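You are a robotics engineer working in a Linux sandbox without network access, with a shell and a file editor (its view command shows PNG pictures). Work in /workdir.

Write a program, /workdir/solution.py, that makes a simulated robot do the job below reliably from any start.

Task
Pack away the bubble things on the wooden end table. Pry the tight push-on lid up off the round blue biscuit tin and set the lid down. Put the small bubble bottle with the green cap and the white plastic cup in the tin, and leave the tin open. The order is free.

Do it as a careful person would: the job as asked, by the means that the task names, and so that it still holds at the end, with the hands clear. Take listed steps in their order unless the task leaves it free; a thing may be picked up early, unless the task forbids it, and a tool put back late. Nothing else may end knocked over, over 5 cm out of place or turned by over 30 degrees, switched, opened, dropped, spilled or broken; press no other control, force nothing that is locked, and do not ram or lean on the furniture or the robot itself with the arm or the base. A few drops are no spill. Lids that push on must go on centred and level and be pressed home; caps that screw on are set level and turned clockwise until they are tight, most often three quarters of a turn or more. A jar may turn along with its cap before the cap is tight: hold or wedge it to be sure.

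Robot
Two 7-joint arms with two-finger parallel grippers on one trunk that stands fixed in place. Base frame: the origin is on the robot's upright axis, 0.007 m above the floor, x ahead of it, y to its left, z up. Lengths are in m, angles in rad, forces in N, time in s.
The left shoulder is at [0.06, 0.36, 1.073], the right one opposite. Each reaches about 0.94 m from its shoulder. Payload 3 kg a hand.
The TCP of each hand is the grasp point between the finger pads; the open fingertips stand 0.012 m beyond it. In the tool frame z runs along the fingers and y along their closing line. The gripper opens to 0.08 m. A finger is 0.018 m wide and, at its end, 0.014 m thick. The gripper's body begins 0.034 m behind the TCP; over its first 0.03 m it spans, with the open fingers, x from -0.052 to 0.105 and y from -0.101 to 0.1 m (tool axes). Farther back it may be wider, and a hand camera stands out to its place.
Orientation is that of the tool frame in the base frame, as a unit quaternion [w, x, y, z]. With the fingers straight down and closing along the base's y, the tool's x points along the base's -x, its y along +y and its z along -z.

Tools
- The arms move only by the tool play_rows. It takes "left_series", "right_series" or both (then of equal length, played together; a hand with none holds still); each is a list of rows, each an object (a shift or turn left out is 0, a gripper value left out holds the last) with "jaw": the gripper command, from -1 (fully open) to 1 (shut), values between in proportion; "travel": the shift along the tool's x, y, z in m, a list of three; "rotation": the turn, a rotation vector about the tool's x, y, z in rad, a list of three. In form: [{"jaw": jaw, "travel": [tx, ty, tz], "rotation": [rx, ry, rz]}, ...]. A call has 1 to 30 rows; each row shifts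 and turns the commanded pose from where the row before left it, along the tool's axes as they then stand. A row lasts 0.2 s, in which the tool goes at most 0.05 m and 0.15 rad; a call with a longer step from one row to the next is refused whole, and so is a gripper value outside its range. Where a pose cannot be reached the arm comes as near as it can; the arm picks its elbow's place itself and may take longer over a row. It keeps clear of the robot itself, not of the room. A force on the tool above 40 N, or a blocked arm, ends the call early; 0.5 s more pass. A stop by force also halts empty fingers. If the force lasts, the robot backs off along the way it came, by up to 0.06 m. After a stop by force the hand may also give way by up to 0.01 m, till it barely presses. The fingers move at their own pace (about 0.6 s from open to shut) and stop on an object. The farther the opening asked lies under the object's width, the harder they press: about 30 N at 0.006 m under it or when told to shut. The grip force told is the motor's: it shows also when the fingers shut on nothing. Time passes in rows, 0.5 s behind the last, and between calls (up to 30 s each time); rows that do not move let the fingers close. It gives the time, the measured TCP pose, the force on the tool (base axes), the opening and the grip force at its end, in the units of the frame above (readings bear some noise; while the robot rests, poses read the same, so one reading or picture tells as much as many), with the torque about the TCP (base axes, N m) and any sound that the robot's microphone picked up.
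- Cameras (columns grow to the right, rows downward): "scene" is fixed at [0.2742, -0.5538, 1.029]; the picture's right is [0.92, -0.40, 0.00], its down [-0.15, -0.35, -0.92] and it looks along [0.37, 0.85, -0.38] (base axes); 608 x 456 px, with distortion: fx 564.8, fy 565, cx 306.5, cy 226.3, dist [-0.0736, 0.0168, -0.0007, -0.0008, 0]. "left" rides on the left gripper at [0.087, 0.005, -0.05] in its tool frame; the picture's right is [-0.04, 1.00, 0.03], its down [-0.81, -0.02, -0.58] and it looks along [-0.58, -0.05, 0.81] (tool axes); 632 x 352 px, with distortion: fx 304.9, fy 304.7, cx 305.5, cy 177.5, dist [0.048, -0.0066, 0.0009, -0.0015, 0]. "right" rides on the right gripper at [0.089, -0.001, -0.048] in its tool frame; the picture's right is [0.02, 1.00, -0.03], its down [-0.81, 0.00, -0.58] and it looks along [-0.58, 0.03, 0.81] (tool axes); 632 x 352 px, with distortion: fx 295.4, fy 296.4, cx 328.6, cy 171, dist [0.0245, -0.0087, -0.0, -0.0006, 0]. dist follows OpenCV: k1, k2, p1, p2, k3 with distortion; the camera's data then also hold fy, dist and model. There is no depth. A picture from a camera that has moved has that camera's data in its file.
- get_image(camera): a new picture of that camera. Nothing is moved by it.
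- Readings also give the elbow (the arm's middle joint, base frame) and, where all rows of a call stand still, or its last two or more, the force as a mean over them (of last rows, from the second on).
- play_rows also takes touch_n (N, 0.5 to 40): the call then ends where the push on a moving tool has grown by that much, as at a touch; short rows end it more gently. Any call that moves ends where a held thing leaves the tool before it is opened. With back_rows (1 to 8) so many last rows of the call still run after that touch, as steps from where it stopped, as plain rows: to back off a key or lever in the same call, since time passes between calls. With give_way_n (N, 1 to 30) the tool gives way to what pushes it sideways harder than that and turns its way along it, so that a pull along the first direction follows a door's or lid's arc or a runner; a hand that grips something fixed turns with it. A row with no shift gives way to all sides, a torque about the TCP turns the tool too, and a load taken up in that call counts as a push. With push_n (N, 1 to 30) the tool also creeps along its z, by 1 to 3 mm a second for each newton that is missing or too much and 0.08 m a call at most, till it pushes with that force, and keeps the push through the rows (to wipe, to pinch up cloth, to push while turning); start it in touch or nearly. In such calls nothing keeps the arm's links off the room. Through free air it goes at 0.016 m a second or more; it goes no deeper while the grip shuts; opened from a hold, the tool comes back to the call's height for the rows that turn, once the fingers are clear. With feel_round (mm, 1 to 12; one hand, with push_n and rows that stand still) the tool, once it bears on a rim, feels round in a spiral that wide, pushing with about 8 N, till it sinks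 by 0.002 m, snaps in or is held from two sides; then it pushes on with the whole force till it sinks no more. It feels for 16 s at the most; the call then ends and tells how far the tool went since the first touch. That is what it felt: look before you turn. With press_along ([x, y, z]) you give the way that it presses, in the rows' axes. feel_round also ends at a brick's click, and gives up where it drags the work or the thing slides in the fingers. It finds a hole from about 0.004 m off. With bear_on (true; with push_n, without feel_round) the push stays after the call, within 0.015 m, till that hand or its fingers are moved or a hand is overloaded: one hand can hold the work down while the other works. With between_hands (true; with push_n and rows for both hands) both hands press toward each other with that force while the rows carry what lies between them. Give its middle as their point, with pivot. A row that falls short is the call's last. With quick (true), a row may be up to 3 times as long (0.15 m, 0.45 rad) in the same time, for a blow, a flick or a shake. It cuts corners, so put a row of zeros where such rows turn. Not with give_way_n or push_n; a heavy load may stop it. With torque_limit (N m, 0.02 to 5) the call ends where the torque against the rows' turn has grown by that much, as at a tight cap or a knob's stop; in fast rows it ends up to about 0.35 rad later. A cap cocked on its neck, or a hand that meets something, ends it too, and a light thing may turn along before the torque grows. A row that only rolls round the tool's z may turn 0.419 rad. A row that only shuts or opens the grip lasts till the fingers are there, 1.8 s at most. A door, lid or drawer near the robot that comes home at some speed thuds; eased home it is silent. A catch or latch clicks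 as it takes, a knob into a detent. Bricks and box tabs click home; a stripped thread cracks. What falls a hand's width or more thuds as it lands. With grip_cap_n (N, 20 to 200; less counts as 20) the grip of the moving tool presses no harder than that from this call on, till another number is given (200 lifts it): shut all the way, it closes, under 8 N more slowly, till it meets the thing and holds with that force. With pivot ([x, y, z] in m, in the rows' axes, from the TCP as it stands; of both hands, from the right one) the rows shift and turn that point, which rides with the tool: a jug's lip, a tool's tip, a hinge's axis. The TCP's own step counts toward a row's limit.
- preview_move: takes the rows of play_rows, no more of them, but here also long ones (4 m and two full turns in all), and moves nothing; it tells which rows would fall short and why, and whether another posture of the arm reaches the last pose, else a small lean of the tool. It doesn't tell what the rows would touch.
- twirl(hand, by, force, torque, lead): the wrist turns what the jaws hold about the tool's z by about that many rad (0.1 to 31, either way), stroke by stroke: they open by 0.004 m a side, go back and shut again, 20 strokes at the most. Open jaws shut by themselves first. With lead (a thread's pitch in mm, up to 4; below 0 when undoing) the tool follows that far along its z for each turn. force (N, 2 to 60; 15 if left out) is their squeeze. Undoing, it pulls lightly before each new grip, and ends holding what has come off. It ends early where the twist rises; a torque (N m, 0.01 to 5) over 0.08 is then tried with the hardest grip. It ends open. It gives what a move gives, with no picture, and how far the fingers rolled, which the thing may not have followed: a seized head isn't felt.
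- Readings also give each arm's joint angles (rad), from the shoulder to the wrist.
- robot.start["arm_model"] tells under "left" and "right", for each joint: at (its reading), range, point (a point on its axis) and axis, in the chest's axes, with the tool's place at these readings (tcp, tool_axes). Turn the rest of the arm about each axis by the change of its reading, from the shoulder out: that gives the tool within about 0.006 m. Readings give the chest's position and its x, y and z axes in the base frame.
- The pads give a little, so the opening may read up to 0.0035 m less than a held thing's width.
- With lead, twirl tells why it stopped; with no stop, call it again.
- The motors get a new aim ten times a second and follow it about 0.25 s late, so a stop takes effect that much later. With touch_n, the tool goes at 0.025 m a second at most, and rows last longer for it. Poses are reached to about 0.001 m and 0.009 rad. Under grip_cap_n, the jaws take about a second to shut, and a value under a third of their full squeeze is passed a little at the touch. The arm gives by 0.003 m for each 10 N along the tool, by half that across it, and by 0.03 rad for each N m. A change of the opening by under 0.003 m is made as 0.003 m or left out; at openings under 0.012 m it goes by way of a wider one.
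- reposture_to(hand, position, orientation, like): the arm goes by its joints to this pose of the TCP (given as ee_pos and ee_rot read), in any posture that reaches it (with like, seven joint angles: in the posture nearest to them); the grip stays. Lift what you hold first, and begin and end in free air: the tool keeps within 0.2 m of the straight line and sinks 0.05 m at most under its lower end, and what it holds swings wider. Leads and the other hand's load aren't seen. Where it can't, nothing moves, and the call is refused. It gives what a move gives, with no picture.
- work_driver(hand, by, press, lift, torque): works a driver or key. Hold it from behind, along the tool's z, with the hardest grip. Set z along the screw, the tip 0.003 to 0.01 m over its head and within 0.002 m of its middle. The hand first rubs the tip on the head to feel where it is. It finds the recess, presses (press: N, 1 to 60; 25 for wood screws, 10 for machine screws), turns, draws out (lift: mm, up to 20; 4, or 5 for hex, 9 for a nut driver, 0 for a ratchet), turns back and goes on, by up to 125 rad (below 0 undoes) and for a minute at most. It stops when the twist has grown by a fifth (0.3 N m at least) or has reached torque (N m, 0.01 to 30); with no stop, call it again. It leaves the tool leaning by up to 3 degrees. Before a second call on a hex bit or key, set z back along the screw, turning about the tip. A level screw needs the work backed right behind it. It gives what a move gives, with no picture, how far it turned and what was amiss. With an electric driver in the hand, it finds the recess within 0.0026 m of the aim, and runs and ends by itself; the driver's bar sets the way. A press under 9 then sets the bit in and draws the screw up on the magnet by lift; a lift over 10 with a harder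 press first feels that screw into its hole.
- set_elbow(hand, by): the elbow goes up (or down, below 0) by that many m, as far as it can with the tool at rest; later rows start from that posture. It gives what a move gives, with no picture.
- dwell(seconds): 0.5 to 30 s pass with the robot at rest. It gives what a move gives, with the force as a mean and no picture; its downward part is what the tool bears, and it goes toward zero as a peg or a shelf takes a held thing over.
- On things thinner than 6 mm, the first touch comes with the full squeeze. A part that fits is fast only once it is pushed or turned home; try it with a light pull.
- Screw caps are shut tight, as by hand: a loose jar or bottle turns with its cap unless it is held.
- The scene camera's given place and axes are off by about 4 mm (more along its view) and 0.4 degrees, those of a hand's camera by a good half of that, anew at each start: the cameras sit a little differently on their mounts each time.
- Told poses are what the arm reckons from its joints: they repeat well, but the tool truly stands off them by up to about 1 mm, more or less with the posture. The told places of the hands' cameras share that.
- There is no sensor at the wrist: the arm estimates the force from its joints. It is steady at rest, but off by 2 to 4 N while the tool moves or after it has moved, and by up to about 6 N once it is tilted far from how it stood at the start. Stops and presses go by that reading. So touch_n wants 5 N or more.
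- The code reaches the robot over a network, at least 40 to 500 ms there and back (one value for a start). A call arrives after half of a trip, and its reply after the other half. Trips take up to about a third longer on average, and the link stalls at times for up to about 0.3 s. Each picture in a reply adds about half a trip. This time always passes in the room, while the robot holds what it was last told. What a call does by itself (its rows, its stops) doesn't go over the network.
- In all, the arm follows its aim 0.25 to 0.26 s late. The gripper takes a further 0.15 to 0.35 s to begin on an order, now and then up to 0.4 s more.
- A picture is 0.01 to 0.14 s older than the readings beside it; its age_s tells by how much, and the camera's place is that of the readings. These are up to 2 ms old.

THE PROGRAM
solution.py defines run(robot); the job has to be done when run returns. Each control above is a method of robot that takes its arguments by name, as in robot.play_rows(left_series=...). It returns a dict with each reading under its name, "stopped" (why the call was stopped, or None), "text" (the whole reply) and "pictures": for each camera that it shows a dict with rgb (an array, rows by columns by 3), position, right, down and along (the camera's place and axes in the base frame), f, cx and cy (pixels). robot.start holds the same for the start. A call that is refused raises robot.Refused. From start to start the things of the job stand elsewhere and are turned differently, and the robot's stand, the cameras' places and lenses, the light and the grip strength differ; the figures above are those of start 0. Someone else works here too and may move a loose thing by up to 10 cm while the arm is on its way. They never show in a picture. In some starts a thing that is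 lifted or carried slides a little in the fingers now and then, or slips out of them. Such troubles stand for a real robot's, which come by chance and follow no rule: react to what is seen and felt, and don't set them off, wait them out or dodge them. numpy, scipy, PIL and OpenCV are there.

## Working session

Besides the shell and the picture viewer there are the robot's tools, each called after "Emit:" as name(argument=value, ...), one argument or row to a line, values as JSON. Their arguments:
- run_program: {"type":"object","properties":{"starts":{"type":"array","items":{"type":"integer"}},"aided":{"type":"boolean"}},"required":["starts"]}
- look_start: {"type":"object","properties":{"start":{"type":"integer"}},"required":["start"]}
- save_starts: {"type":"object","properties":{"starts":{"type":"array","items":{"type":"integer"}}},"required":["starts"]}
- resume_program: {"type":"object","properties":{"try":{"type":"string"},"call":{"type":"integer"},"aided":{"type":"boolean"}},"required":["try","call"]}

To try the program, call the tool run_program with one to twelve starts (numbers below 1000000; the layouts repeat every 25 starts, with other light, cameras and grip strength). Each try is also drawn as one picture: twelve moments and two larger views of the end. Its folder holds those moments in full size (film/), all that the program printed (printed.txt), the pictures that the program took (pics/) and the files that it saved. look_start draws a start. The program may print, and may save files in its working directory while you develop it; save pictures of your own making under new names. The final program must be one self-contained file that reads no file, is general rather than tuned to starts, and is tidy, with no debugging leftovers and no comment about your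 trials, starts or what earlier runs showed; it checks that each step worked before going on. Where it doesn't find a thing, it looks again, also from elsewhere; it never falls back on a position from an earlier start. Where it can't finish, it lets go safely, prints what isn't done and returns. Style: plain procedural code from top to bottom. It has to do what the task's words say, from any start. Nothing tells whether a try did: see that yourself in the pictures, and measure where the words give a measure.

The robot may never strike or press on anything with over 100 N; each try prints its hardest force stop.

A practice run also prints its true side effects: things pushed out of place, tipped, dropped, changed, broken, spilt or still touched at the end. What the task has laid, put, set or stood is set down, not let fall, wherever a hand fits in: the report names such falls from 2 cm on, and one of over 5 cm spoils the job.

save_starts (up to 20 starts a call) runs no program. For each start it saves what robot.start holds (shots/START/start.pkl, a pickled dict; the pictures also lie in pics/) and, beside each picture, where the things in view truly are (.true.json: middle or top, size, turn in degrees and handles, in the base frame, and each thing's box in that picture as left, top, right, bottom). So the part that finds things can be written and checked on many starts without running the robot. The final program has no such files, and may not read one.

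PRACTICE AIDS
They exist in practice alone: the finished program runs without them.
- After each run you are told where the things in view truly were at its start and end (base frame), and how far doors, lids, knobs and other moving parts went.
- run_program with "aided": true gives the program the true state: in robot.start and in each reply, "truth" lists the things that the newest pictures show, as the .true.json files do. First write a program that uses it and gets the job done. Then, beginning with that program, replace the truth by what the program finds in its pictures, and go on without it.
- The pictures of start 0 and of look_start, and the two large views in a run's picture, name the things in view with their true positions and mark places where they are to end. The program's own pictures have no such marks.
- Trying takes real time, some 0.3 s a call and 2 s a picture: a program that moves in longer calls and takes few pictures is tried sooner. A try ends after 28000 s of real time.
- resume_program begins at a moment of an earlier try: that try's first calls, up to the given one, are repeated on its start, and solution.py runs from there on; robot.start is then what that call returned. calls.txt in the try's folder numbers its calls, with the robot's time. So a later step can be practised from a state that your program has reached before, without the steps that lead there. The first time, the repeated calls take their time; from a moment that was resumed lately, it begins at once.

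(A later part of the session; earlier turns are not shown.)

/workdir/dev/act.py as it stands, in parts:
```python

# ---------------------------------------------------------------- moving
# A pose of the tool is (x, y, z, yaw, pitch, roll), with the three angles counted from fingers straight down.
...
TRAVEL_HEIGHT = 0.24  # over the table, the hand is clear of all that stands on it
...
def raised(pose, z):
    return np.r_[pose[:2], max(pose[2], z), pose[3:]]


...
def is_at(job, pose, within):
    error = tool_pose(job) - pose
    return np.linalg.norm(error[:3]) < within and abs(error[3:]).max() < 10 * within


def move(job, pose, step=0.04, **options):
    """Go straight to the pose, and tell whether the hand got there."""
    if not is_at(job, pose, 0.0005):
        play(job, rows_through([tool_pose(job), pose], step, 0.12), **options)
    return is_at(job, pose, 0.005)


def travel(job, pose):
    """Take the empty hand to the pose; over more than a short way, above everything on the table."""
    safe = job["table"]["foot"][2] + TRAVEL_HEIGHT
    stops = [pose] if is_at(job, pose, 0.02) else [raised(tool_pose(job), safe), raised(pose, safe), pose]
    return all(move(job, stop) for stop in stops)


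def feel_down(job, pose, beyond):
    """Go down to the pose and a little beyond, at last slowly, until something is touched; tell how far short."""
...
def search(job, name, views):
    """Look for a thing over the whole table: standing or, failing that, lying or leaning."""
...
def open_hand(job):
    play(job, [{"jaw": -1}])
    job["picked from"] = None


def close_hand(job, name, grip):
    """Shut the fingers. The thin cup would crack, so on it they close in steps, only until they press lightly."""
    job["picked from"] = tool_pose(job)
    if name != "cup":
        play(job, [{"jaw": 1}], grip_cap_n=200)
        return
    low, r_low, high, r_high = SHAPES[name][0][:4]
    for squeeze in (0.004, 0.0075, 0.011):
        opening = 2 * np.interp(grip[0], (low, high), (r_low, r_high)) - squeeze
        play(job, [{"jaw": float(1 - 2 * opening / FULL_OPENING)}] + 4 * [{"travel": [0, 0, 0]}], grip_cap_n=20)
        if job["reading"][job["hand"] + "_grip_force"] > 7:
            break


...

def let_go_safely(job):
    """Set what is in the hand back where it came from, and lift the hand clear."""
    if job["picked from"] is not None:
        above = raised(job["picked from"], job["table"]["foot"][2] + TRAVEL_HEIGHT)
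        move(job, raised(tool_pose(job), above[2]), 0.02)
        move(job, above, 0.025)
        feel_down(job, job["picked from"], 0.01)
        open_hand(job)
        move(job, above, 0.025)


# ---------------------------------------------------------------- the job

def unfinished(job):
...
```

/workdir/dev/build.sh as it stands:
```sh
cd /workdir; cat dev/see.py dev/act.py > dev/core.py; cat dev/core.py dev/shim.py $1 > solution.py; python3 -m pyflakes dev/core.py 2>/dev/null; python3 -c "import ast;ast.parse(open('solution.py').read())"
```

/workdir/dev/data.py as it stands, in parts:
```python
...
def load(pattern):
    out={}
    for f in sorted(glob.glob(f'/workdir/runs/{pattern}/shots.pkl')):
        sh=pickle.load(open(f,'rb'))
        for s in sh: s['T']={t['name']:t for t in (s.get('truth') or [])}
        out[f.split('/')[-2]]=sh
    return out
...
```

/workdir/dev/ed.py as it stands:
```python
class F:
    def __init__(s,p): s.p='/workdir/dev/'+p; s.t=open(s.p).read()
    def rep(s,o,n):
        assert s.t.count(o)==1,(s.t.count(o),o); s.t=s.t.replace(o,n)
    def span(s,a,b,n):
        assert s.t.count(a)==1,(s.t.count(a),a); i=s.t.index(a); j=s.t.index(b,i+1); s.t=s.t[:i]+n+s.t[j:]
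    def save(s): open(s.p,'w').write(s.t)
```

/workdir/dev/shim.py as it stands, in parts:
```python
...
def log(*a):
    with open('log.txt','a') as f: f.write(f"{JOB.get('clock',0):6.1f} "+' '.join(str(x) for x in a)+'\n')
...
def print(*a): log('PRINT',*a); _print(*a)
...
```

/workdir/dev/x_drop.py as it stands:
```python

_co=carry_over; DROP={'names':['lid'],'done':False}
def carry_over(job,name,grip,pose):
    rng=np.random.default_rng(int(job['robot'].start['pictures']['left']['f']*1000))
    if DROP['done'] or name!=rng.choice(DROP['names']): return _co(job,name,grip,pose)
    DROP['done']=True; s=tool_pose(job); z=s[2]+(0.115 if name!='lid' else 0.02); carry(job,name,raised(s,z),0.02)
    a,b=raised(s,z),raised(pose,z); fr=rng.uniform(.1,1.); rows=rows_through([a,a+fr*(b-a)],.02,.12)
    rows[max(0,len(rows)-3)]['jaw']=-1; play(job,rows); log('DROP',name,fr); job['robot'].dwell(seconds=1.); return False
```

Emit:
run_program(
  starts=[509,503,504,505,513,514,515,516,518,519,521,524],
  aided=true,
)

```text
start 509: the program ran to its end; ended at 120 s after 93 calls; force stops 0; side effects: none; picture: runs/029_start509/film.png
truly, at the start (base frame, m): biscuit tin middle [0.535, -0.349, 0.566], turned -90.0 degrees; bubble bottle middle [0.7, -0.509, 0.592], turned -100.0 degrees; plastic cup middle [0.578, -0.506, 0.569], turned -138.0 degrees; lid middle [0.535, -0.349, 0.612], turned -90.0 degrees; bubble bottle cap middle [0.7, -0.509, 0.652], turned -100.0 degrees
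truly, at the end (base frame, m): biscuit tin middle [0.535, -0.349, 0.566], turned -90.0 degrees; bubble bottle middle [0.576, -0.363, 0.596], turned -90.0 degrees; plastic cup middle [0.495, -0.349, 0.573], turned -99.0 degrees; bubble bottle cap middle [0.576, -0.363, 0.656], turned -90.0 degrees; lid middle [0.419, -0.537, 0.54], turned -120.0 degrees
truly, parts that move: recliner sofa door side release lever turns from 0 (shut) to 35 (open) degrees: -0 at the start, -0 to -0 on the way, -0 at the end
Set the lid down on the table.
Set the cup down in the tin.
Set the bottle down in the tin.
Done: the lid lies on the table, and the cup and the bottle stand in the open tin.

start 503: the program ran to its end; ended at 130 s after 93 calls; force stops 0; side effects: none; picture: runs/029_start503/film.png
truly, at the start (base frame, m): biscuit tin middle [0.575, 0.19, 0.569], turned -41.0 degrees; bubble bottle middle [0.784, 0.047, 0.595], turned 103.0 degrees; plastic cup middle [0.634, -0.075, 0.572], turned -145.0 degrees; lid middle [0.575, 0.19, 0.615], turned -41.0 degrees; bubble bottle cap middle [0.784, 0.047, 0.655], turned 103.0 degrees
truly, at the end (base frame, m): biscuit tin middle [0.575, 0.191, 0.569], turned -41.0 degrees; bubble bottle middle [0.53, 0.207, 0.599], turned 104.0 degrees; plastic cup middle [0.613, 0.176, 0.576], turned -124.0 degrees; bubble bottle cap middle [0.53, 0.207, 0.659], turned 104.0 degrees
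truly, parts that move: recliner sofa door side release lever turns from 0 (shut) to 35 (open) degrees: -0 at the start, -0 to -0 on the way, -0 at the end
Set the lid down on the table.
Set the cup down in the tin.
Set the bottle down in the tin.
Done: the lid lies on the table, and the cup and the bottle stand in the open tin.

start 504: the program ran to its end; ended at 128 s after 91 calls; force stops 0; side effects: none; picture: runs/029_start504/film.png
truly, at the start (base frame, m): biscuit tin middle [0.615, 0.166, 0.565], turned -47.0 degrees; bubble bottle middle [0.66, 0.006, 0.591], turned -106.0 degrees; plastic cup middle [0.585, -0.028, 0.568], turned 50.0 degrees; bubble bottle cap middle [0.66, 0.006, 0.651], turned -106.0 degrees; lid middle [0.615, 0.166, 0.611], turned -47.0 degrees
truly, at the end (base frame, m): biscuit tin middle [0.614, 0.164, 0.565], turned -47.0 degrees; bubble bottle middle [0.66, 0.145, 0.595], turned -96.0 degrees; plastic cup middle [0.581, 0.174, 0.572], turned 40.0 degrees; bubble bottle cap middle [0.66, 0.145, 0.655], turned -96.0 degrees; lid middle [0.42, 0.08, 0.54], turned -57.0 degrees
Set the lid down on the table.
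Set the cup down in the tin.
Set the bottle down in the tin.
Done: the lid lies on the table, and the cup and the bottle stand in the open tin.

start 505: the program ran to its end; ended at 145 s after 95 calls; force stops 0; side effects: none; picture: runs/029_start505/film.png
truly, at the start (base frame, m): biscuit tin middle [0.619, 0.095, 0.582], turned -45.0 degrees; bubble bottle middle [0.666, -0.078, 0.608], turned 72.0 degrees; plastic cup middle [0.677, -0.231, 0.585], turned -161.0 degrees; bubble bottle cap middle [0.666, -0.078, 0.668], turned 72.0 degrees; lid middle [0.619, 0.095, 0.628], turned -45.0 degrees
truly, at the end (base frame, m): biscuit tin middle [0.62, 0.098, 0.582], turned -45.0 degrees; bubble bottle middle [0.661, 0.129, 0.612], turned 92.0 degrees; plastic cup middle [0.592, 0.075, 0.589], turned -81.0 degrees; bubble bottle cap middle [0.661, 0.129, 0.672], turned 92.0 degrees; lid middle [0.429, 0.014, 0.557], turned -116.0 degrees
Set the lid down on the table.
Set the cup down in the tin.
Set the bottle down in the tin.
Done: the lid lies on the table, and the cup and the bottle stand in the open tin.

start 513: the program ran to its end; ended at 122 s after 91 calls; force stops 0; side effects: none; picture: runs/029_start513/film.png
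truly, at the start (base frame, m): biscuit tin middle [0.627, 0.215, 0.567], turned -40.0 degrees; bubble bottle middle [0.724, 0.034, 0.592], turned 111.0 degrees; plastic cup middle [0.588, -0.023, 0.569], turned -77.0 degrees; bubble bottle cap middle [0.724, 0.034, 0.652], turned 111.0 degrees; lid middle [0.627, 0.215, 0.612], turned -40.0 degrees
truly, at the end (base frame, m): biscuit tin middle [0.626, 0.213, 0.567], turned -40.0 degrees; bubble bottle middle [0.58, 0.227, 0.596], turned 131.0 degrees; plastic cup middle [0.661, 0.197, 0.573], turned 13.0 degrees; bubble bottle cap middle [0.58, 0.227, 0.656], turned 131.0 degrees
Set the lid down on the table.
Set the cup down in the tin.
Set the bottle down in the tin.
Done: the lid lies on the table, and the cup and the bottle stand in the open tin.

start 514: the program ran to its end; ended at 150 s after 104 calls; force stops 0; side effects: none; picture: runs/029_start514/film.png
truly, at the start (base frame, m): biscuit tin middle [0.58, 0.113, 0.572], turned -45.0 degrees; bubble bottle middle [0.808, 0.071, 0.598], turned 18.0 degrees; plastic cup middle [0.593, -0.108, 0.575], turned 74.0 degrees; lid middle [0.58, 0.113, 0.618], turned -45.0 degrees; bubble bottle cap middle [0.808, 0.071, 0.658], turned 18.0 degrees
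truly, at the end (base frame, m): biscuit tin middle [0.579, 0.114, 0.572], turned -45.0 degrees; bubble bottle middle [0.617, 0.144, 0.602], turned 18.0 degrees; plastic cup middle [0.548, 0.089, 0.579], turned 101.0 degrees; bubble bottle cap middle [0.617, 0.144, 0.662], turned 18.0 degrees; lid middle [0.392, 0.024, 0.547], turned -35.0 degrees
truly, parts that move: recliner sofa door side release lever turns from 0 (shut) to 35 (open) degrees: -0 at the start, -0 to -0 on the way, -0 at the end
Set the lid down on the table.
The cup isn't where it was seen; looking again.
Set the cup down in the tin.
Set the bottle down in the tin.
Done: the lid lies on the table, and the cup and the bottle stand in the open tin.

start 515: the program ran to its end; ended at 115 s after 93 calls; force stops 0; side effects: none; picture: runs/029_start515/film.png
truly, at the start (base frame, m): biscuit tin middle [0.599, 0.102, 0.567], turned -47.0 degrees; bubble bottle middle [0.748, -0.113, 0.593], turned -21.0 degrees; plastic cup middle [0.598, -0.122, 0.57], turned 61.0 degrees; bubble bottle cap middle [0.748, -0.113, 0.653], turned -21.0 degrees; lid middle [0.599, 0.102, 0.613], turned -47.0 degrees
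truly, at the end (base frame, m): biscuit tin middle [0.597, 0.099, 0.567], turned -47.0 degrees; bubble bottle middle [0.55, 0.112, 0.597], turned 40.0 degrees; plastic cup middle [0.634, 0.085, 0.574], turned 82.0 degrees; bubble bottle cap middle [0.55, 0.112, 0.657], turned 40.0 degrees
Set the lid down on the table.
Set the cup down in the tin.
Set the bottle down in the tin.
Done: the lid lies on the table, and the cup and the bottle stand in the open tin.

start 516: the program ran to its end; ended at 149 s after 93 calls; force stops 0; side effects: none; picture: runs/029_start516/film.png
truly, at the start (base frame, m): biscuit tin middle [0.65, 0.186, 0.567], turned -39.0 degrees; bubble bottle middle [0.584, -0.04, 0.593], turned 95.0 degrees; plastic cup middle [0.706, -0.125, 0.57], turned -69.0 degrees; bubble bottle cap middle [0.584, -0.04, 0.653], turned 95.0 degrees; lid middle [0.65, 0.186, 0.613], turned -39.0 degrees
truly, at the end (base frame, m): biscuit tin middle [0.65, 0.187, 0.567], turned -39.0 degrees; bubble bottle middle [0.686, 0.219, 0.597], turned 174.0 degrees; plastic cup middle [0.622, 0.162, 0.574], turned 62.0 degrees; bubble bottle cap middle [0.686, 0.219, 0.657], turned 174.0 degrees; lid middle [0.467, 0.081, 0.542], turned -40.0 degrees
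Set the lid down on the table.
Set the cup down in the tin.
Set the bottle down in the tin.
Done: the lid lies on the table, and the cup and the bottle stand in the open tin.

start 518: the program ran to its end; ended at 153 s after 92 calls; force stops 0; side effects: none; picture: runs/029_start518/film.png
truly, at the start (base frame, m): biscuit tin middle [0.64, 0.17, 0.567], turned -41.0 degrees; bubble bottle middle [0.684, -0.036, 0.592], turned 130.0 degrees; plastic cup middle [0.615, -0.114, 0.57], turned 50.0 degrees; bubble bottle cap middle [0.684, -0.036, 0.652], turned 130.0 degrees; lid middle [0.64, 0.17, 0.612], turned -41.0 degrees
truly, at the end (base frame, m): biscuit tin middle [0.639, 0.169, 0.567], turned -41.0 degrees; bubble bottle middle [0.657, 0.133, 0.596], turned 140.0 degrees; plastic cup middle [0.6, 0.199, 0.574], turned 120.0 degrees; bubble bottle cap middle [0.657, 0.133, 0.656], turned 140.0 degrees; lid middle [0.455, 0.068, 0.541], turned -41.0 degrees
Set the lid down on the table.
Set the bottle down in the tin.
Set the cup down in the tin.
Done: the lid lies on the table, and the cup and the bottle stand in the open tin.

start 519: the program ran to its end; ended at 120 s after 93 calls; force stops 0; side effects: none; picture: runs/029_start519/film.png
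truly, at the start (base frame, m): biscuit tin middle [0.68, 0.057, 0.57], turned -51.0 degrees; bubble bottle middle [0.771, -0.146, 0.595], turned -29.0 degrees; plastic cup middle [0.585, -0.123, 0.573], turned 63.0 degrees; lid middle [0.68, 0.057, 0.615], turned -51.0 degrees; bubble bottle cap middle [0.771, -0.146, 0.655], turned -29.0 degrees
truly, at the end (base frame, m): biscuit tin middle [0.679, 0.057, 0.57], turned -51.0 degrees; bubble bottle middle [0.63, 0.073, 0.599], turned -10.0 degrees; plastic cup middle [0.714, 0.046, 0.577], turned 82.0 degrees; bubble bottle cap middle [0.63, 0.073, 0.659], turned -10.0 degrees
Set the lid down on the table.
Set the cup down in the tin.
Set the bottle down in the tin.
Done: the lid lies on the table, and the cup and the bottle stand in the open tin.

start 521: the program ran to its end; ended at 136 s after 92 calls; force stops 0; side effects: none; picture: runs/029_start521/film.png
truly, at the start (base frame, m): biscuit tin middle [0.632, 0.079, 0.572], turned -46.0 degrees; bubble bottle middle [0.736, -0.104, 0.597], turned 19.0 degrees; plastic cup middle [0.656, -0.167, 0.574], turned -113.0 degrees; bubble bottle cap middle [0.736, -0.104, 0.657], turned 19.0 degrees; lid middle [0.632, 0.079, 0.617], turned -46.0 degrees
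truly, at the end (base frame, m): biscuit tin middle [0.632, 0.08, 0.572], turned -46.0 degrees; bubble bottle middle [0.679, 0.077, 0.601], turned 39.0 degrees; plastic cup middle [0.6, 0.053, 0.578], turned -72.0 degrees; bubble bottle cap middle [0.679, 0.077, 0.661], turned 39.0 degrees; lid middle [0.435, -0.008, 0.546], turned -105.0 degrees
Set the lid down on the table.
Set the cup down in the tin.
Set the bottle down in the tin.
Done: the lid lies on the table, and the cup and the bottle stand in the open tin.

start 524: the program ran to its end; ended at 122 s after 94 calls; force stops 0; side effects: none; picture: runs/029_start524/film.png
truly, at the start (base frame, m): biscuit tin middle [0.619, 0.048, 0.572], turned -50.0 degrees; bubble bottle middle [0.592, -0.206, 0.598], turned -146.0 degrees; plastic cup middle [0.763, -0.039, 0.575], turned -33.0 degrees; bubble bottle cap middle [0.592, -0.206, 0.658], turned -146.0 degrees; lid middle [0.619, 0.048, 0.618], turned -50.0 degrees
truly, at the end (base frame, m): biscuit tin middle [0.619, 0.047, 0.572], turned -50.0 degrees; bubble bottle middle [0.579, 0.015, 0.602], turned -107.0 degrees; plastic cup middle [0.651, 0.072, 0.579], turned -12.0 degrees; bubble bottle cap middle [0.579, 0.015, 0.662], turned -107.0 degrees; lid middle [0.417, -0.02, 0.547], turned -50.0 degrees
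truly, parts that move: recliner sofa door side release lever turns from 0 (shut) to 35 (open) degrees: -0 at the start, -0 to -0 on the way, -0 at the end
Set the lid down on the table.
Set the cup down in the tin.
Set the bottle down in the tin.
Done: the lid lies on the table, and the cup and the bottle stand in the open tin.
```

```bash
cd /workdir; for d in runs/029*; do echo -n "${d: -3} "; grep HELD $d/log.txt | awk '{printf "%.1f/%s ",$4*1000,$5}'; grep CLING $d/log.txt | cut -c13- | tr -s ' ' | tr '\n' ';'; echo; done; grep -h 'grip cup' runs/029*/log.txt | cut -c8- | awk -F'true' '{print $2}' | tr '\n' ';'; python3 dev/stats.py '029*'
```

```text
503 62.9/10.2 62.9/10.5 62.9/10.2 62.9/10.7  lid 0.36 off [ 5. -0. 34.]; cup 0.59 off [10. 1. 78.]; bottle 0.52 off [ 15. 1. 132.];
504 63.0/16.2 62.9/16.0 62.9/15.6 62.9/15.4  lid 0.36 off [-9. -2. 34.]; cup 0.11 off [19. -1. 66.]; bottle 0.52 off [ -4. -2. 134.];
505 62.3/18.3 62.3/18.0 62.3/18.6 62.3/18.1  lid 0.29 off [ 0. 3. 31.]; cup 0.22 off [ 3. -1. 73.]; bottle 0.62 off [ -2. 2. 130.];
509 63.1/12.0 63.1/11.6 63.1/11.6 62.7/11.3  lid 0.32 off [-1. -1. 33.]; cup 0.39 off [-16. -1. 77.]; bottle 0.71 off [ -0. -0. 133.];
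513 62.9/14.3 62.9/14.4 62.9/14.7 62.9/14.8  lid 0.49 off [ 4. -1. 35.]; cup 0.61 off [11. -1. 79.]; bottle 0.63 off [ -3. -1. 134.];
514 63.5/16.7 63.5/17.7 63.5/17.1 63.5/16.8  lid 0.17 off [ -1. -19. 36.]; cup 0.16 off [ 1. 1. 82.]; bottle 0.60 off [ 32. 0. 130.];
515 61.8/13.3 61.8/13.1 61.8/13.6 61.8/12.8  lid 0.30 off [-1. -4. 34.]; cup 0.50 off [10. -3. 79.]; bottle 0.54 off [ -1. -1. 131.];
516 62.8/14.4 62.8/13.3 62.8/13.9 62.8/13.1  lid 0.46 off [-9. 0. 36.]; cup 0.25 off [12. -0. 78.]; bottle 0.71 off [ -2. 1. 135.];
518 62.8/18.3 62.8/17.7 62.8/18.2 62.8/17.8  lid 0.32 off [-8. -2. 30.]; bottle 0.61 off [ -2. -1. 131.]; cup 0.19 off [12. -2. 77.];
519 62.8/9.4 62.8/9.5 62.8/9.3 62.8/9.7  lid 0.22 off [ 2. -1. 34.]; cup 0.44 off [10. -0. 84.]; bottle 0.60 off [ -0. -3. 131.];
521 63.2/15.4 63.2/15.5 63.2/15.5 63.2/15.9  lid 0.27 off [-1. 0. 32.]; cup 0.32 off [ 3. -2. 75.]; bottle 0.52 off [ 16. -2. 128.];
524 62.9/8.2 62.9/8.6 62.9/8.4 62.9/8.4  lid 0.26 off [-10. -0. 31.]; cup 0.53 off [ 9. -4. 78.]; bottle 0.56 off [ -2. -1. 135.];
 tilt 1 rel [-0.001  0.002 -0.032]; tilt 1 rel [ 0.003  0.    -0.033]; tilt 0 rel [-0.001  0.    -0.031]; tilt 0 rel [-0.001  0.    -0.032]; tilt 0 rel [-0.001  0.001 -0.034]; tilt 1 rel [-0.001 -0.002 -0.033]; tilt 0 rel [-0.002  0.001 -0.032]; tilt 1 rel [ 0.002  0.001 -0.033]; tilt 0 rel [-0.003  0.003 -0.034]; tilt 0 rel [-0.002  0.002 -0.031]; tilt 0 rel [-0.001 -0.001 -0.032]; tilt 2 rel [ 0.003  0.004 -0.034];table 12 score [0.65 0.67 0.74] xy [0. 0. 0.] z 0.0
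('near', '1', 'bottle', '') 36 score [0.43 0.48 0.71] xy [2.36 4.76 6.94] z 2.9
('near', '1', 'cup', '') 37 score [0.46 0.56 0.83] xy [2.79 4.56 6.03] z 2.9
('near', '1', 'lid', '') 24 score [0.59 0.59 0.73] xy [2.62 5.38 5.55] z 5.7
('near', '2', 'bottle', '') 23 score [0.45 0.45 0.63] xy [ 4.59 12.4  13.22] z 2.9
('near', '2', 'bottle', 'placed') 1 score [0.5 0.5 0.5] xy [1.84 1.84 1.84] z 2.5
('near', '2', 'cup', '') 13 score [0.56 0.61 0.84] xy [ 4.34  9.11 12.05] z 2.9
('near', '2', 'cup', 'placed') 11 score [0.48 0.49 0.69] xy [ 7.23 23.26 24.58] z 2.9
('near', '2', 'lid', 'placed') 24 score [0.3  0.35 0.72] xy [ 4.49 10.13 11.29] z 1.9
('near', '2', 'tin', '') 36 score [0.48 0.54 0.74] xy [ 3.47  9.91 14.14] z 3.2
('near', '9', 'lid', '') 12 score [0.62 0.62 0.73] xy [2.07 3.74 4.  ] z 1.9
('search', '', 'bottle', '') 36 score [0.65 0.65 0.76] xy [3.63 5.9  6.04] z 6.7
('search', '', 'bottle', 'placed') 13 score [0.58 0.6  0.66] xy [2.71 5.35 6.46] z 2.9
('search', '', 'cup', '') 26 score [0.58 0.68 0.86] xy [ 2.4   6.12 12.08] z 6.7
('search', '', 'cup', 'placed') 23 score [0.6  0.65 0.75] xy [3.13 5.76 6.14] z 2.9
('search', '', 'lid', '') 12 score [0.8  0.82 0.88] xy [3.23 5.99 6.53] z 5.7
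('search', '', 'lid', 'placed') 37 score [0.61 0.65 0.86] xy [2.92 4.89 5.18] z 1.9
('search', '', 'tin', '') 49 score [0.67 0.7  0.83] xy [2.64 4.32 5.16] z 6.2
029_start504 109.9 near 2 cup [0.574 0.153 0.529] ax [0. 0. 1.] score 0.61 total 1.22 ERR [ -7.  -20.8   1.7] tilt 0
029_start505  10.5 search 3 cup [ 0.689 -0.23   0.54 ] ax [0. 0. 1.] score 0.58 total 1.36 ERR [12.   1.4 -0.5] tilt 0 0.9s
029_start505  35.0 near 2 tin [0.631 0.107 0.54 ] ax [0. 0. 1.] score 0.61 total 1.22 ERR [10.9  9.   1. ] tilt 0
029_start505  35.0 near 2 bottle [ 0.677 -0.071  0.54 ] ax [0. 0. 1.] score 0.59 total 1.18 ERR [10.7  6.9  0.5] tilt 0
029_start505  35.0 near 2 cup [ 0.689 -0.229  0.54 ] ax [0. 0. 1.] score 0.56 total 1.12 ERR [11.9  1.9  0.5] tilt 0
029_start505 126.2 near 2 tin [0.631 0.107 0.54 ] ax [0. 0. 1.] score 0.66 total 1.32 ERR [10.6  8.8  1. ] tilt 0
```

View /workdir/runs/029_start515/film.png

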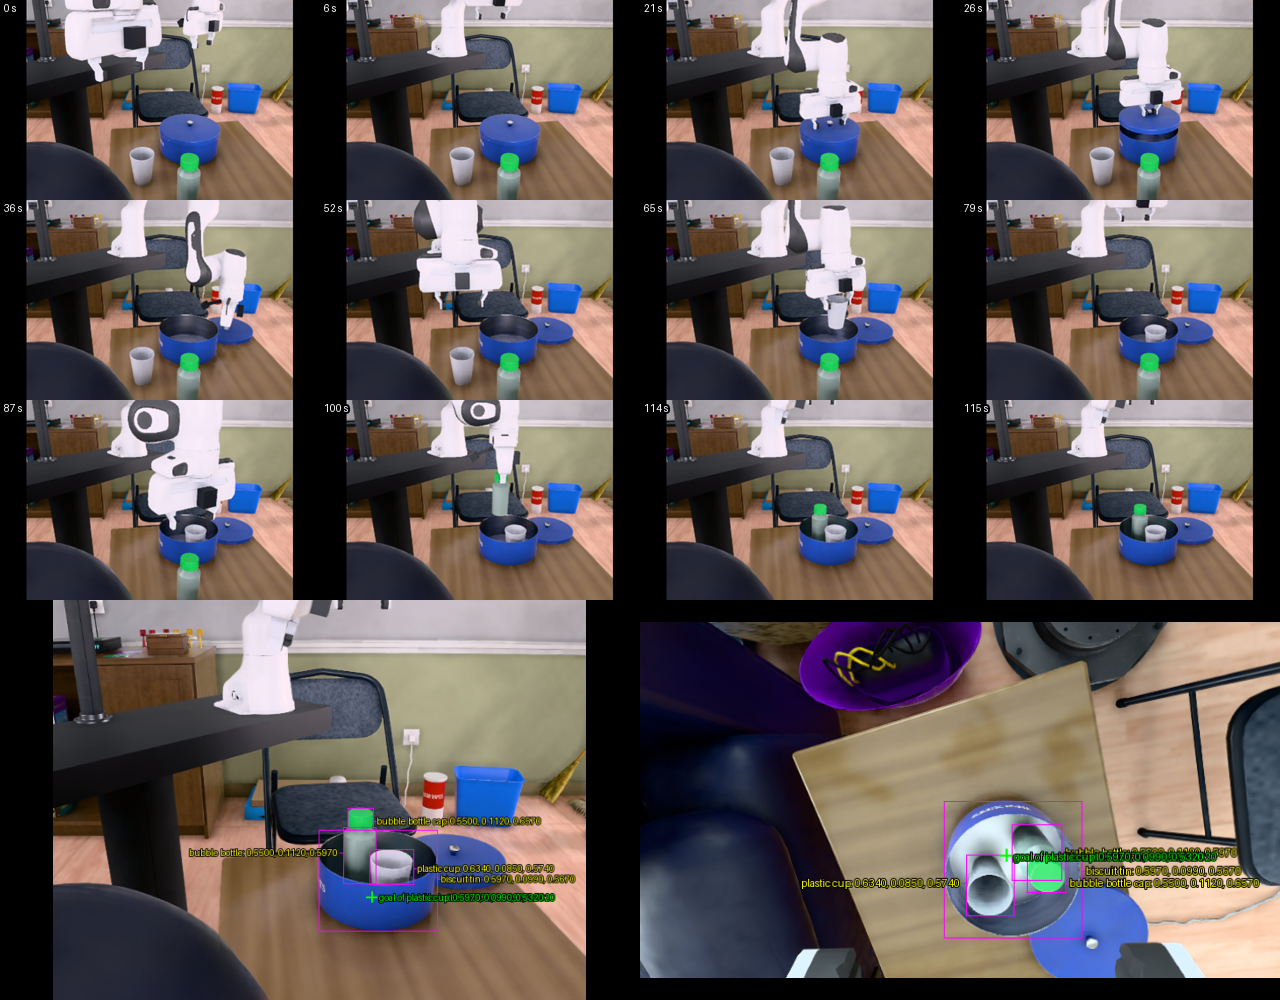

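```bash
cd /workdir && python3 - <<'E'
import sys; sys.path.insert(0,'dev')
from ed import F
a=F('act.py')
a.rep('for squeeze in (0.004, 0.0075, 0.011):','for squeeze in np.arange(0.002, 0.012, 0.0032):')
a.span('def let_go_safely(job):','# -------','''def let_go_safely(job):
    """Set what is in the hand back where it came from, and lift the hand clear."""
    pose = job["picked from"]
    if pose is not None:
        above = raised(pose, job["table"]["foot"][2] + TRAVEL_HEIGHT)
        if not is_at(job, pose, 0.02):
            travel(job, above)
        feel_down(job, pose, 0.01)
        open_hand(job)
        move(job, above, 0.025)


''')
a.rep('"""Take the empty hand to the pose;','"""Take the hand to the pose;')
a.save()
E
cat > dev/x_err.py <<'E'

_f0=find; N={'n':0}
def find(name,*a,**k):
    r=_f0(name,*a,**k); N['n']+=1
    if N['n']<=2: r['score']=0.
    return r
_find=find
def tin_stands(view,foot): return False
E
bash dev/build.sh dev/x_err.py
```

```text
(no output)
```

Emit:
run_program(
  starts=[509,503],
  aided=true,
)

```text
start 509: the program ran to its end; ended at 72 s after 55 calls; force stops 0; side effects: none; picture: runs/030_start509/film.png
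truly, at the start (base frame, m): biscuit tin middle [0.535, -0.349, 0.566], turned -90.0 degrees; bubble bottle middle [0.7, -0.509, 0.592], turned -100.0 degrees; plastic cup middle [0.578, -0.506, 0.569], turned -138.0 degrees; lid middle [0.535, -0.349, 0.612], turned -90.0 degrees; bubble bottle cap middle [0.7, -0.509, 0.652], turned -100.0 degrees
truly, at the end (base frame, m): biscuit tin middle [0.534, -0.352, 0.566], turned -90.0 degrees; bubble bottle middle [0.7, -0.509, 0.592], turned -100.0 degrees; plastic cup middle [0.578, -0.506, 0.569], turned -138.0 degrees; lid middle [0.534, -0.352, 0.612], turned -90.0 degrees; bubble bottle cap middle [0.7, -0.509, 0.652], turned -100.0 degrees; end table middle [0.541, -0.399, 0.259], turned -83.0 degrees
Stopping: the lid won't come off the tin
Not done: the lid hasn't been set down on the table.
Not done: the cup hasn't been set down in the tin.
Not done: the bottle hasn't been set down in the tin.

start 503: the program ran to its end; ended at 70 s after 53 calls; force stops 0; side effects: none; picture: runs/030_start503/film.png
truly, at the start (base frame, m): biscuit tin middle [0.575, 0.19, 0.569], turned -41.0 degrees; bubble bottle middle [0.784, 0.047, 0.595], turned 103.0 degrees; plastic cup middle [0.634, -0.075, 0.572], turned -145.0 degrees; lid middle [0.575, 0.19, 0.615], turned -41.0 degrees; bubble bottle cap middle [0.784, 0.047, 0.655], turned 103.0 degrees
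truly, at the end (base frame, m): biscuit tin middle [0.575, 0.191, 0.569], turned -41.0 degrees; bubble bottle middle [0.784, 0.047, 0.595], turned 103.0 degrees; plastic cup middle [0.634, -0.075, 0.572], turned -145.0 degrees; lid middle [0.575, 0.191, 0.616], turned -42.0 degrees; bubble bottle cap middle [0.784, 0.047, 0.655], turned 103.0 degrees; end table middle [0.616, 0.162, 0.262], turned -34.0 degrees
Stopping: the lid won't come off the tin
Not done: the lid hasn't been set down on the table.
Not done: the cup hasn't been set down in the tin.
Not done: the bottle hasn't been set down in the tin.
```

```bash
cd /workdir && bash dev/build.sh dev/x_drop.py
```

```text
(no output)
```

Emit:
run_program(
  starts=[504,509],
  aided=true,
)

```text
start 504: the program ran to its end; ended at 157 s after 112 calls; force stops 0; side effects: none; picture: runs/031_start504/film.png
truly, at the start (base frame, m): biscuit tin middle [0.615, 0.166, 0.565], turned -47.0 degrees; bubble bottle middle [0.66, 0.006, 0.591], turned -106.0 degrees; plastic cup middle [0.585, -0.028, 0.568], turned 50.0 degrees; bubble bottle cap middle [0.66, 0.006, 0.651], turned -106.0 degrees; lid middle [0.615, 0.166, 0.611], turned -47.0 degrees
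truly, at the end (base frame, m): biscuit tin middle [0.614, 0.164, 0.565], turned -46.0 degrees; bubble bottle middle [0.659, 0.144, 0.595], turned -96.0 degrees; plastic cup middle [0.579, 0.175, 0.572], turned 40.0 degrees; bubble bottle cap middle [0.659, 0.144, 0.655], turned -96.0 degrees
The lid has slipped out of the fingers; looking for it.
Set the lid down on the table.
Set the cup down in the tin.
Set the bottle down in the tin.
Done: the lid lies on the table, and the cup and the bottle stand in the open tin.

start 509: the program ran to its end; ended at 243 s after 180 calls; force stops 0; side effects: none; picture: runs/031_start509/film.png
truly, at the start (base frame, m): biscuit tin middle [0.535, -0.349, 0.566], turned -90.0 degrees; bubble bottle middle [0.7, -0.509, 0.592], turned -100.0 degrees; plastic cup middle [0.578, -0.506, 0.569], turned -138.0 degrees; lid middle [0.535, -0.349, 0.612], turned -90.0 degrees; bubble bottle cap middle [0.7, -0.509, 0.652], turned -100.0 degrees
truly, at the end (base frame, m): biscuit tin middle [0.535, -0.349, 0.566], turned -90.0 degrees; bubble bottle middle [0.566, -0.36, 0.596], turned -90.0 degrees; plastic cup middle [0.487, -0.348, 0.573], turned 82.0 degrees; bubble bottle cap middle [0.566, -0.36, 0.656], turned -90.0 degrees; lid middle [0.418, -0.534, 0.54], turned -171.0 degrees
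truly, parts that move: recliner sofa door side release lever turns from 0 (shut) to 35 (open) degrees: -0 at the start, -0 to -0 on the way, -0 at the end
The lid has slipped out of the fingers; looking for it.
Set the lid down on the table.
Set the bottle down in the tin.
Set the cup down on the table.
Something has shifted; choosing the cup's place anew.
Something has shifted; choosing the cup's place anew.
Set the cup down on the table.
Set the cup down in the tin.
Done: the lid lies on the table, and the cup and the bottle stand in the open tin.
```

```bash
cd /workdir && sed -i "s/DROP={'names':\['lid'\]/DROP={'names':['bottle']/" dev/x_drop.py && bash dev/build.sh dev/x_drop.py
```

```text
(no output)
```

Emit:
run_program(
  starts=[401,404,422,602,606,608,610,617],
  aided=true,
)

```text
start 401: the program ran to its end; ended at 237 s after 150 calls; force stops 0; side effects: none; picture: runs/032_start401/film.png
truly, at the start (base frame, m): biscuit tin middle [0.618, 0.15, 0.581], turned -49.0 degrees; bubble bottle middle [0.69, -0.025, 0.607], turned -136.0 degrees; plastic cup middle [0.636, -0.137, 0.584], turned -59.0 degrees; bubble bottle cap middle [0.69, -0.025, 0.667], turned -136.0 degrees; lid middle [0.618, 0.15, 0.627], turned -49.0 degrees
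truly, at the end (base frame, m): biscuit tin middle [0.619, 0.151, 0.581], turned -50.0 degrees; bubble bottle middle [0.625, 0.111, 0.611], turned -80.0 degrees; plastic cup middle [0.578, 0.166, 0.588], turned -67.0 degrees; bubble bottle cap middle [0.625, 0.111, 0.671], turned -80.0 degrees; lid middle [0.423, 0.079, 0.556], turned -61.0 degrees
Set the lid down on the table.
The cup isn't where it was seen; looking again.
Set the cup down in the tin.
The bottle has slipped out of the fingers; looking for it.
Set the bottle down on the table.
Set the bottle down in the tin.
Done: the lid lies on the table, and the cup and the bottle stand in the open tin.

start 404: the program ran to its end; ended at 216 s after 157 calls; force stops 0; side effects: none; picture: runs/032_start404/film.png
truly, at the start (base frame, m): biscuit tin middle [0.615, 0.166, 0.565], turned -47.0 degrees; bubble bottle middle [0.66, 0.006, 0.591], turned -106.0 degrees; plastic cup middle [0.585, -0.028, 0.568], turned 50.0 degrees; bubble bottle cap middle [0.66, 0.006, 0.651], turned -106.0 degrees; lid middle [0.615, 0.166, 0.611], turned -47.0 degrees
truly, at the end (base frame, m): biscuit tin middle [0.613, 0.168, 0.565], turned -46.0 degrees; bubble bottle middle [0.653, 0.202, 0.595], turned 23.0 degrees; plastic cup middle [0.573, 0.165, 0.572], turned 59.0 degrees; bubble bottle cap middle [0.653, 0.202, 0.655], turned 23.0 degrees
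Set the lid down on the table.
Set the cup down in the tin.
The bottle has slipped out of the fingers; looking for it.
Set the bottle down on the table.
The bottle has slipped out of the fingers; looking for it.
Set the bottle down in the tin.
Done: the lid lies on the table, and the cup and the bottle stand in the open tin.

start 422: the program ran to its end; ended at 165 s after 120 calls; force stops 0; side effects: bubble bottle/cap was dropped, not set down; picture: runs/032_start422/film.png
truly, at the start (base frame, m): biscuit tin middle [0.599, 0.209, 0.577], turned -40.0 degrees; bubble bottle middle [0.704, 0.035, 0.603], turned 76.0 degrees; plastic cup middle [0.598, -0.025, 0.58], turned 153.0 degrees; lid middle [0.599, 0.209, 0.623], turned -40.0 degrees; bubble bottle cap middle [0.704, 0.035, 0.663], turned 76.0 degrees
truly, at the end (base frame, m): biscuit tin middle [0.599, 0.21, 0.577], turned -40.0 degrees; bubble bottle middle [0.716, 0.125, 0.562], turned -2.0 degrees; plastic cup middle [0.636, 0.196, 0.584], turned 159.0 degrees
truly, parts that move: recliner sofa door side release lever turns from 0 (shut) to 35 (open) degrees: -0 at the start, -0 to -0 on the way, -0 at the end
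Set the lid down on the table.
The cup has slipped out of the fingers; looking for it.
Set the cup down in the tin.
The bottle has slipped out of the fingers; looking for it.
Not done: the bottle hasn't been set down in the tin.

start 602: the program ran to its end; ended at 301 s after 183 calls; force stops 0; side effects: none; picture: runs/032_start602/film.png
truly, at the start (base frame, m): biscuit tin middle [0.604, 0.137, 0.575], turned -44.0 degrees; bubble bottle middle [0.554, -0.023, 0.6], turned 172.0 degrees; plastic cup middle [0.645, -0.119, 0.578], turned -94.0 degrees; bubble bottle cap middle [0.554, -0.023, 0.66], turned 172.0 degrees; lid middle [0.604, 0.137, 0.62], turned -44.0 degrees
truly, at the end (base frame, m): biscuit tin middle [0.604, 0.135, 0.575], turned -44.0 degrees; bubble bottle middle [0.555, 0.15, 0.604], turned 167.0 degrees; plastic cup middle [0.639, 0.12, 0.582], turned -23.0 degrees; bubble bottle cap middle [0.555, 0.15, 0.664], turned 167.0 degrees; lid middle [0.414, 0.048, 0.549], turned -114.0 degrees
Set the lid down on the table.
Set the cup down in the tin.
The bottle has slipped out of the fingers; looking for it.
Set the bottle down on the table.
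The bottle has slipped out of the fingers; looking for it.
The bottle has slipped out of the fingers; looking for it.
Set the bottle down in the tin.
Done: the lid lies on the table, and the cup and the bottle stand in the open tin.

start 606: the program ran to its end; ended at 225 s after 168 calls; force stops 0; side effects: bubble bottle/cap was dropped, not set down; picture: runs/032_start606/film.png
truly, at the start (base frame, m): biscuit tin middle [0.569, 0.172, 0.572], turned -42.0 degrees; bubble bottle middle [0.789, 0.063, 0.598], turned -165.0 degrees; plastic cup middle [0.5, -0.072, 0.575], turned 80.0 degrees; bubble bottle cap middle [0.789, 0.063, 0.658], turned -165.0 degrees; lid middle [0.569, 0.172, 0.618], turned -42.0 degrees
truly, at the end (base frame, m): biscuit tin middle [0.569, 0.17, 0.572], turned -42.0 degrees; bubble bottle middle [0.524, 0.186, 0.602], turned 123.0 degrees; plastic cup middle [0.602, 0.154, 0.579], turned 160.0 degrees; bubble bottle cap middle [0.524, 0.186, 0.662], turned 123.0 degrees
truly, parts that move: recliner sofa door side release lever turns from 0 (shut) to 35 (open) degrees: -0 at the start, -0 to -0 on the way, -0 at the end
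Set the lid down on the table.
Set the cup down in the tin.
The bottle has slipped out of the fingers; looking for it.
Set the bottle down on the table.
Set the bottle down on the table.
Set the bottle down in the tin.
Done: the lid lies on the table, and the cup and the bottle stand in the open tin.

start 608: the program ran to its end; ended at 164 s after 120 calls; force stops 0; side effects: bubble bottle on the floor; bubble bottle/cap on the floor; bubble bottle/cap was dropped, not set down; picture: runs/032_start608/film.png
truly, at the start (base frame, m): biscuit tin middle [0.58, 0.114, 0.572], turned -45.0 degrees; bubble bottle middle [0.698, 0.017, 0.597], turned 161.0 degrees; plastic cup middle [0.701, -0.118, 0.575], turned 31.0 degrees; lid middle [0.58, 0.114, 0.617], turned -45.0 degrees; bubble bottle cap middle [0.698, 0.017, 0.657], turned 161.0 degrees
truly, at the end (base frame, m): biscuit tin middle [0.575, 0.118, 0.572], turned -44.0 degrees; plastic cup middle [0.549, 0.088, 0.579], turned 118.0 degrees
truly, parts that move: recliner sofa door side release lever turns from 0 (shut) to 35 (open) degrees: -0 at the start, -0 to -0 on the way, -0 at the end
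Set the lid down on the table.
The cup has slipped out of the fingers; looking for it.
Set the cup down in the tin.
The bottle has slipped out of the fingers; looking for it.
Not done: the bottle hasn't been set down in the tin.

start 610: the program ran to its end; ended at 234 s after 142 calls; force stops 0; side effects: bubble bottle/cap was dropped, not set down; picture: runs/032_start610/film.png
truly, at the start (base frame, m): biscuit tin middle [0.635, 0.137, 0.566], turned -50.0 degrees; bubble bottle middle [0.719, -0.007, 0.592], turned 86.0 degrees; plastic cup middle [0.669, -0.154, 0.569], turned 29.0 degrees; lid middle [0.635, 0.137, 0.612], turned -50.0 degrees; bubble bottle cap middle [0.719, -0.007, 0.652], turned 86.0 degrees
truly, at the end (base frame, m): biscuit tin middle [0.635, 0.137, 0.566], turned -50.0 degrees; bubble bottle middle [0.662, 0.173, 0.596], turned 4.0 degrees; plastic cup middle [0.606, 0.111, 0.573], turned 61.0 degrees; bubble bottle cap middle [0.662, 0.173, 0.656], turned 4.0 degrees
Set the lid down on the table.
Set the cup down in the tin.
The bottle has slipped out of the fingers; looking for it.
Set the bottle down on the table.
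Set the bottle down in the tin.
Done: the lid lies on the table, and the cup and the bottle stand in the open tin.

start 617: the program ran to its end; ended at 148 s after 112 calls; force stops 0; side effects: bubble bottle/cap was dropped, not set down; picture: runs/032_start617/film.png
truly, at the start (base frame, m): biscuit tin middle [0.616, 0.222, 0.57], turned -40.0 degrees; bubble bottle middle [0.788, 0.178, 0.595], turned 44.0 degrees; plastic cup middle [0.733, -0.027, 0.572], turned -131.0 degrees; bubble bottle cap middle [0.788, 0.178, 0.655], turned 44.0 degrees; lid middle [0.616, 0.222, 0.615], turned -40.0 degrees
truly, at the end (base frame, m): biscuit tin middle [0.617, 0.221, 0.57], turned -39.0 degrees; bubble bottle middle [0.633, 0.182, 0.599], turned 86.0 degrees; plastic cup middle [0.559, 0.237, 0.576], turned -109.0 degrees; bubble bottle cap middle [0.633, 0.182, 0.659], turned 86.0 degrees
truly, parts that move: recliner sofa door side release lever turns from 0 (shut) to 35 (open) degrees: -0 at the start, -0 to -0 on the way, -0 at the end
Set the lid down on the table.
Set the cup down in the tin.
The bottle has slipped out of the fingers; looking for it.
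Set the bottle down in the tin.
Done: the lid lies on the table, and the cup and the bottle stand in the open tin.
```

```bash
cd /workdir; for s in 422 608 404 602; do echo == $s; grep -B7 'has slipped' runs/032_start$s/log.txt | grep 'play\|HELD\|DROP\|PRINT\|feel' | cut -c1-175; done; tail -8 runs/032_start422/log.txt | cut -c1-200
```

```text
== 422
  82.6   play left 5 None [0.6344, 0.1963, 0.6024] w 0.0617 g 0.4 F [-0.5, 0.3, 2.5] stopped in row 4 (left hand): the held thing left the tool; the commanded pose is now the 
  82.6 feel [ 0.635  0.196  0.618 -0.349 -0.14   0.   ] short -0.0154
  84.1 HELD False 0.0618 0.5
  84.1 PRINT The cup has slipped out of the fingers; looking for it.
 136.4 feel [ 0.705  0.033  0.666 -0.524  0.     0.   ] short 0.0006
 138.5   play left 1 1 [0.7048, 0.0331, 0.6664] w 0.0424 g 21.1 F [0.9, -2.0, -1.0]  []
 140.7   play left 6 None [0.7043, 0.0327, 0.7804] w 0.0 g 15.2 F [0.2, -0.4, 1.5] stopped in row 6 (left hand): the held thing left the tool; the commanded pose is now the  [
 143.2   play left 2 -1 [0.6896, 0.0542, 0.7806] w 0.08 g 0.1 F [0.8, -0.3, 0.8]  []
 143.2 DROP bottle 0.10266029927894497
 144.8 PRINT The bottle has slipped out of the fingers; looking for it.
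== 608
  84.9   play right 5 None [0.5503, 0.0862, 0.5977] w 0.062 g 0.0 F [-1.0, -2.0, -0.8] stopped in row 4 (right hand): the held thing left the tool; the commanded pose is now t
  84.9 feel [ 0.55   0.086  0.612  0.698 -0.     0.   ] short -0.0147
  86.4 HELD False 0.062 0.1
  86.4 PRINT The cup has slipped out of the fingers; looking for it.
 137.8 feel [0.7   0.015 0.66  0.524 0.    0.   ] short -0.0008
 140.1   play right 1 1 [0.7008, 0.0147, 0.6596] w 0.0423 g 32.8 F [0.2, -1.6, 1.9]  []
 143.7   play right 2 -1 [0.681, 0.0446, 0.7751] w 0.08 g 0.0 F [-0.8, -2.7, -0.8]  ['heard: thud']
 143.7 DROP bottle 0.2639954301659747
 145.3 PRINT The bottle has slipped out of the fingers; looking for it.
== 404
  96.3 feel [ 0.661  0.004  0.652 -0.524  0.     0.   ] short -0.0000
  98.5   play left 1 1 [0.6605, 0.0042, 0.6519] w 0.0421 g 36.6 F [0.6, 0.4, 1.1]  []
 101.8   play left 2 -1 [0.6608, 0.0431, 0.7677] w 0.08 g 0.0 F [-0.2, -0.7, -0.7]  ['heard: thud, thud']
 101.8 DROP bottle 0.2706237032998852
 103.4 PRINT The bottle has slipped out of the fingers; looking for it.
 160.0 feel [ 0.681 -0.099  0.552 -0.624  0.262 -0.   ] short 0.0001
 162.4   play right 1 1 [0.6806, -0.0985, 0.5519] w 0.0421 g 35.4 F [0.6, 0.9, 1.2]  []
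 164.0   play right 11 None [0.6807, -0.098, 0.6359] w 0.0 g 27.2 F [-0.3, 0.7, -0.9] stopped in row 5 (right hand): the held thing left the tool; the commanded pose is now th
 165.4 PRINT The bottle has slipped out of the fingers; looking for it.
== 602
 121.2 feel [ 0.554 -0.024  0.661 -0.698  0.     0.   ] short 0.0000
 124.3   play left 1 1 [0.5546, -0.0234, 0.6611] w 0.0426 g 42.6 F [-0.2, -0.6, 2.3]  []
 128.4   play left 4 None [0.5558, 0.0371, 0.7766] w 0.0798 g 0.1 F [-0.6, -2.4, 1.1]  ['heard: thud']
 128.4 DROP bottle 0.3501270552593392
 130.3 PRINT The bottle has slipped out of the fingers; looking for it.
 207.3 feel [ 0.563 -0.076  0.561 -0.507 -0.262 -0.   ] short 0.0011
 210.2   play left 1 1 [0.5633, -0.0769, 0.5621] w 0.0419 g 43.1 F [-0.7, -1.7, 3.0]  []
 212.1   play left 11 None [0.5633, -0.0771, 0.6366] w 0.0023 g 0.1 F [0.4, -0.3, -1.4] stopped in row 4 (left hand): the held thing left the tool; the commanded pose is now t
 213.8 PRINT The bottle has slipped out of the fingers; looking for it.
 236.8 feel [ 0.56  -0.081  0.561 -0.501 -0.262 -0.   ] short -0.0013
 239.6   play left 1 1 [0.5601, -0.0806, 0.5598] w 0.0419 g 43.2 F [-0.3, -0.6, 1.7]  []
 241.7   play left 11 None [0.5602, -0.0809, 0.6401] w 0.0239 g 0.1 F [-1.6, -1.4, 1.4] stopped in row 5 (left hand): the held thing left the tool; the commanded pose is now t
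 243.3 PRINT The bottle has slipped out of the fingers; looking for it.
 156.7 search 4 bottle [0.634 0.192 0.542] ax [0. 0. 1.] score 0.20 total 0.67 ERR [-82.3  66.7  47.8] tilt 89 2.4s
 156.7 search 4 cup [0.637 0.195 0.542] ax [0. 0. 1.] score 0.77 total 2.80 ERR [ 1.4 -0.5  2.8] tilt 0 0.4s
 164.8 search 5 tin [0.599 0.209 0.538] ax [0. 0. 1.] score 0.75 total 3.27 ERR [-0.1 -1.2  3.3] tilt 0 0.3s
 164.8 search 5 lid [0.802 0.285 0.538] ax [0. 0. 1.] score 0.85 total 3.02 ERR [ 2.1 -1.3  1.8] tilt 0 0.6s
 164.8 search 5 bottle [0.634 0.192 0.542] ax [0. 0. 1.] score 0.20 total 0.77 ERR [-82.4  67.1  47.8] tilt 89 3.0s
 164.8 search 5 cup [0.638 0.195 0.542] ax [0. 0. 1.] score 0.79 total 3.59 ERR [ 1.6 -0.7  2.8] tilt 0 0.4s
 164.8 PLAN ['bottle'] None table [0.64  0.18  0.538] 0.80 0.0s
 164.8 PRINT Not done: the bottle hasn't been set down in the tin.
```

```bash
cd /workdir; python3 - <<'E'
import glob,re,collections
for n in ('bottle','cup','lid'):
    Z=[];T=[]
    for f in glob.glob('runs/*/log.txt'):
        for l in open(f):
            m=re.search(r'grip '+n+r' \[(.*?)\] -> .*true tilt (\d+) rel \[(.*?)\]',l)
            if m:
                g=[float(x) for x in m[1].split()]
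                if abs(g[1])<.7 and (len(g)<3 or g[2]==0): Z.append(round(1000*float(m[3].split()[2]))); T.append(int(m[2]))
    print(n,sorted(collections.Counter(Z).items()),'tilt',sorted(collections.Counter(T).items()))
E
grep -n 'search . bottle' runs/032_start422/log.txt | tail -3 | cut -c1-150; python3 - <<'E'
import pickle; from PIL import Image
S=pickle.load(open('/workdir/runs/032_start422/shots.pkl','rb'))[-5:]
im=Image.new('RGB',(1264,352*2))
for i,s in enumerate([x for x in S if x['cam']!='scene']): im.paste(Image.fromarray(s['pic']['rgb']),(632*(i%2),352*(i//2)))
im.save('/workdir/dev/z.png')
E
```

```text
bottle [(-74, 1), (-71, 1), (-63, 7), (-62, 18), (-61, 23), (-60, 19), (-59, 5)] tilt [(0, 36), (1, 38)]
cup [(-47, 1), (-41, 1), (-35, 1), (-34, 8), (-33, 25), (-32, 21), (-31, 21), (-30, 2), (-29, 2)] tilt [(0, 43), (1, 37), (2, 1), (36, 1)]
lid [(-21, 1), (-20, 1), (-18, 6), (-17, 17), (-16, 17), (-15, 37), (-14, 6), (-13, 1)] tilt [(0, 41), (1, 34), (2, 3), (3, 2), (4, 1), (7, 1), (8, 2), (10, 2)]
86: 149.2 search 3 bottle [0.635 0.192 0.542] ax [0. 0. 1.] score 0.17 total 0.47 ERR [-80.7  66.6  47.8] tilt 89 1.9s
90: 156.7 search 4 bottle [0.634 0.192 0.542] ax [0. 0. 1.] score 0.20 total 0.67 ERR [-82.3  66.7  47.8] tilt 89 2.4s
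94: 164.8 search 5 bottle [0.634 0.192 0.542] ax [0. 0. 1.] score 0.20 total 0.77 ERR [-82.4  67.1  47.8] tilt 89 3.0s
```

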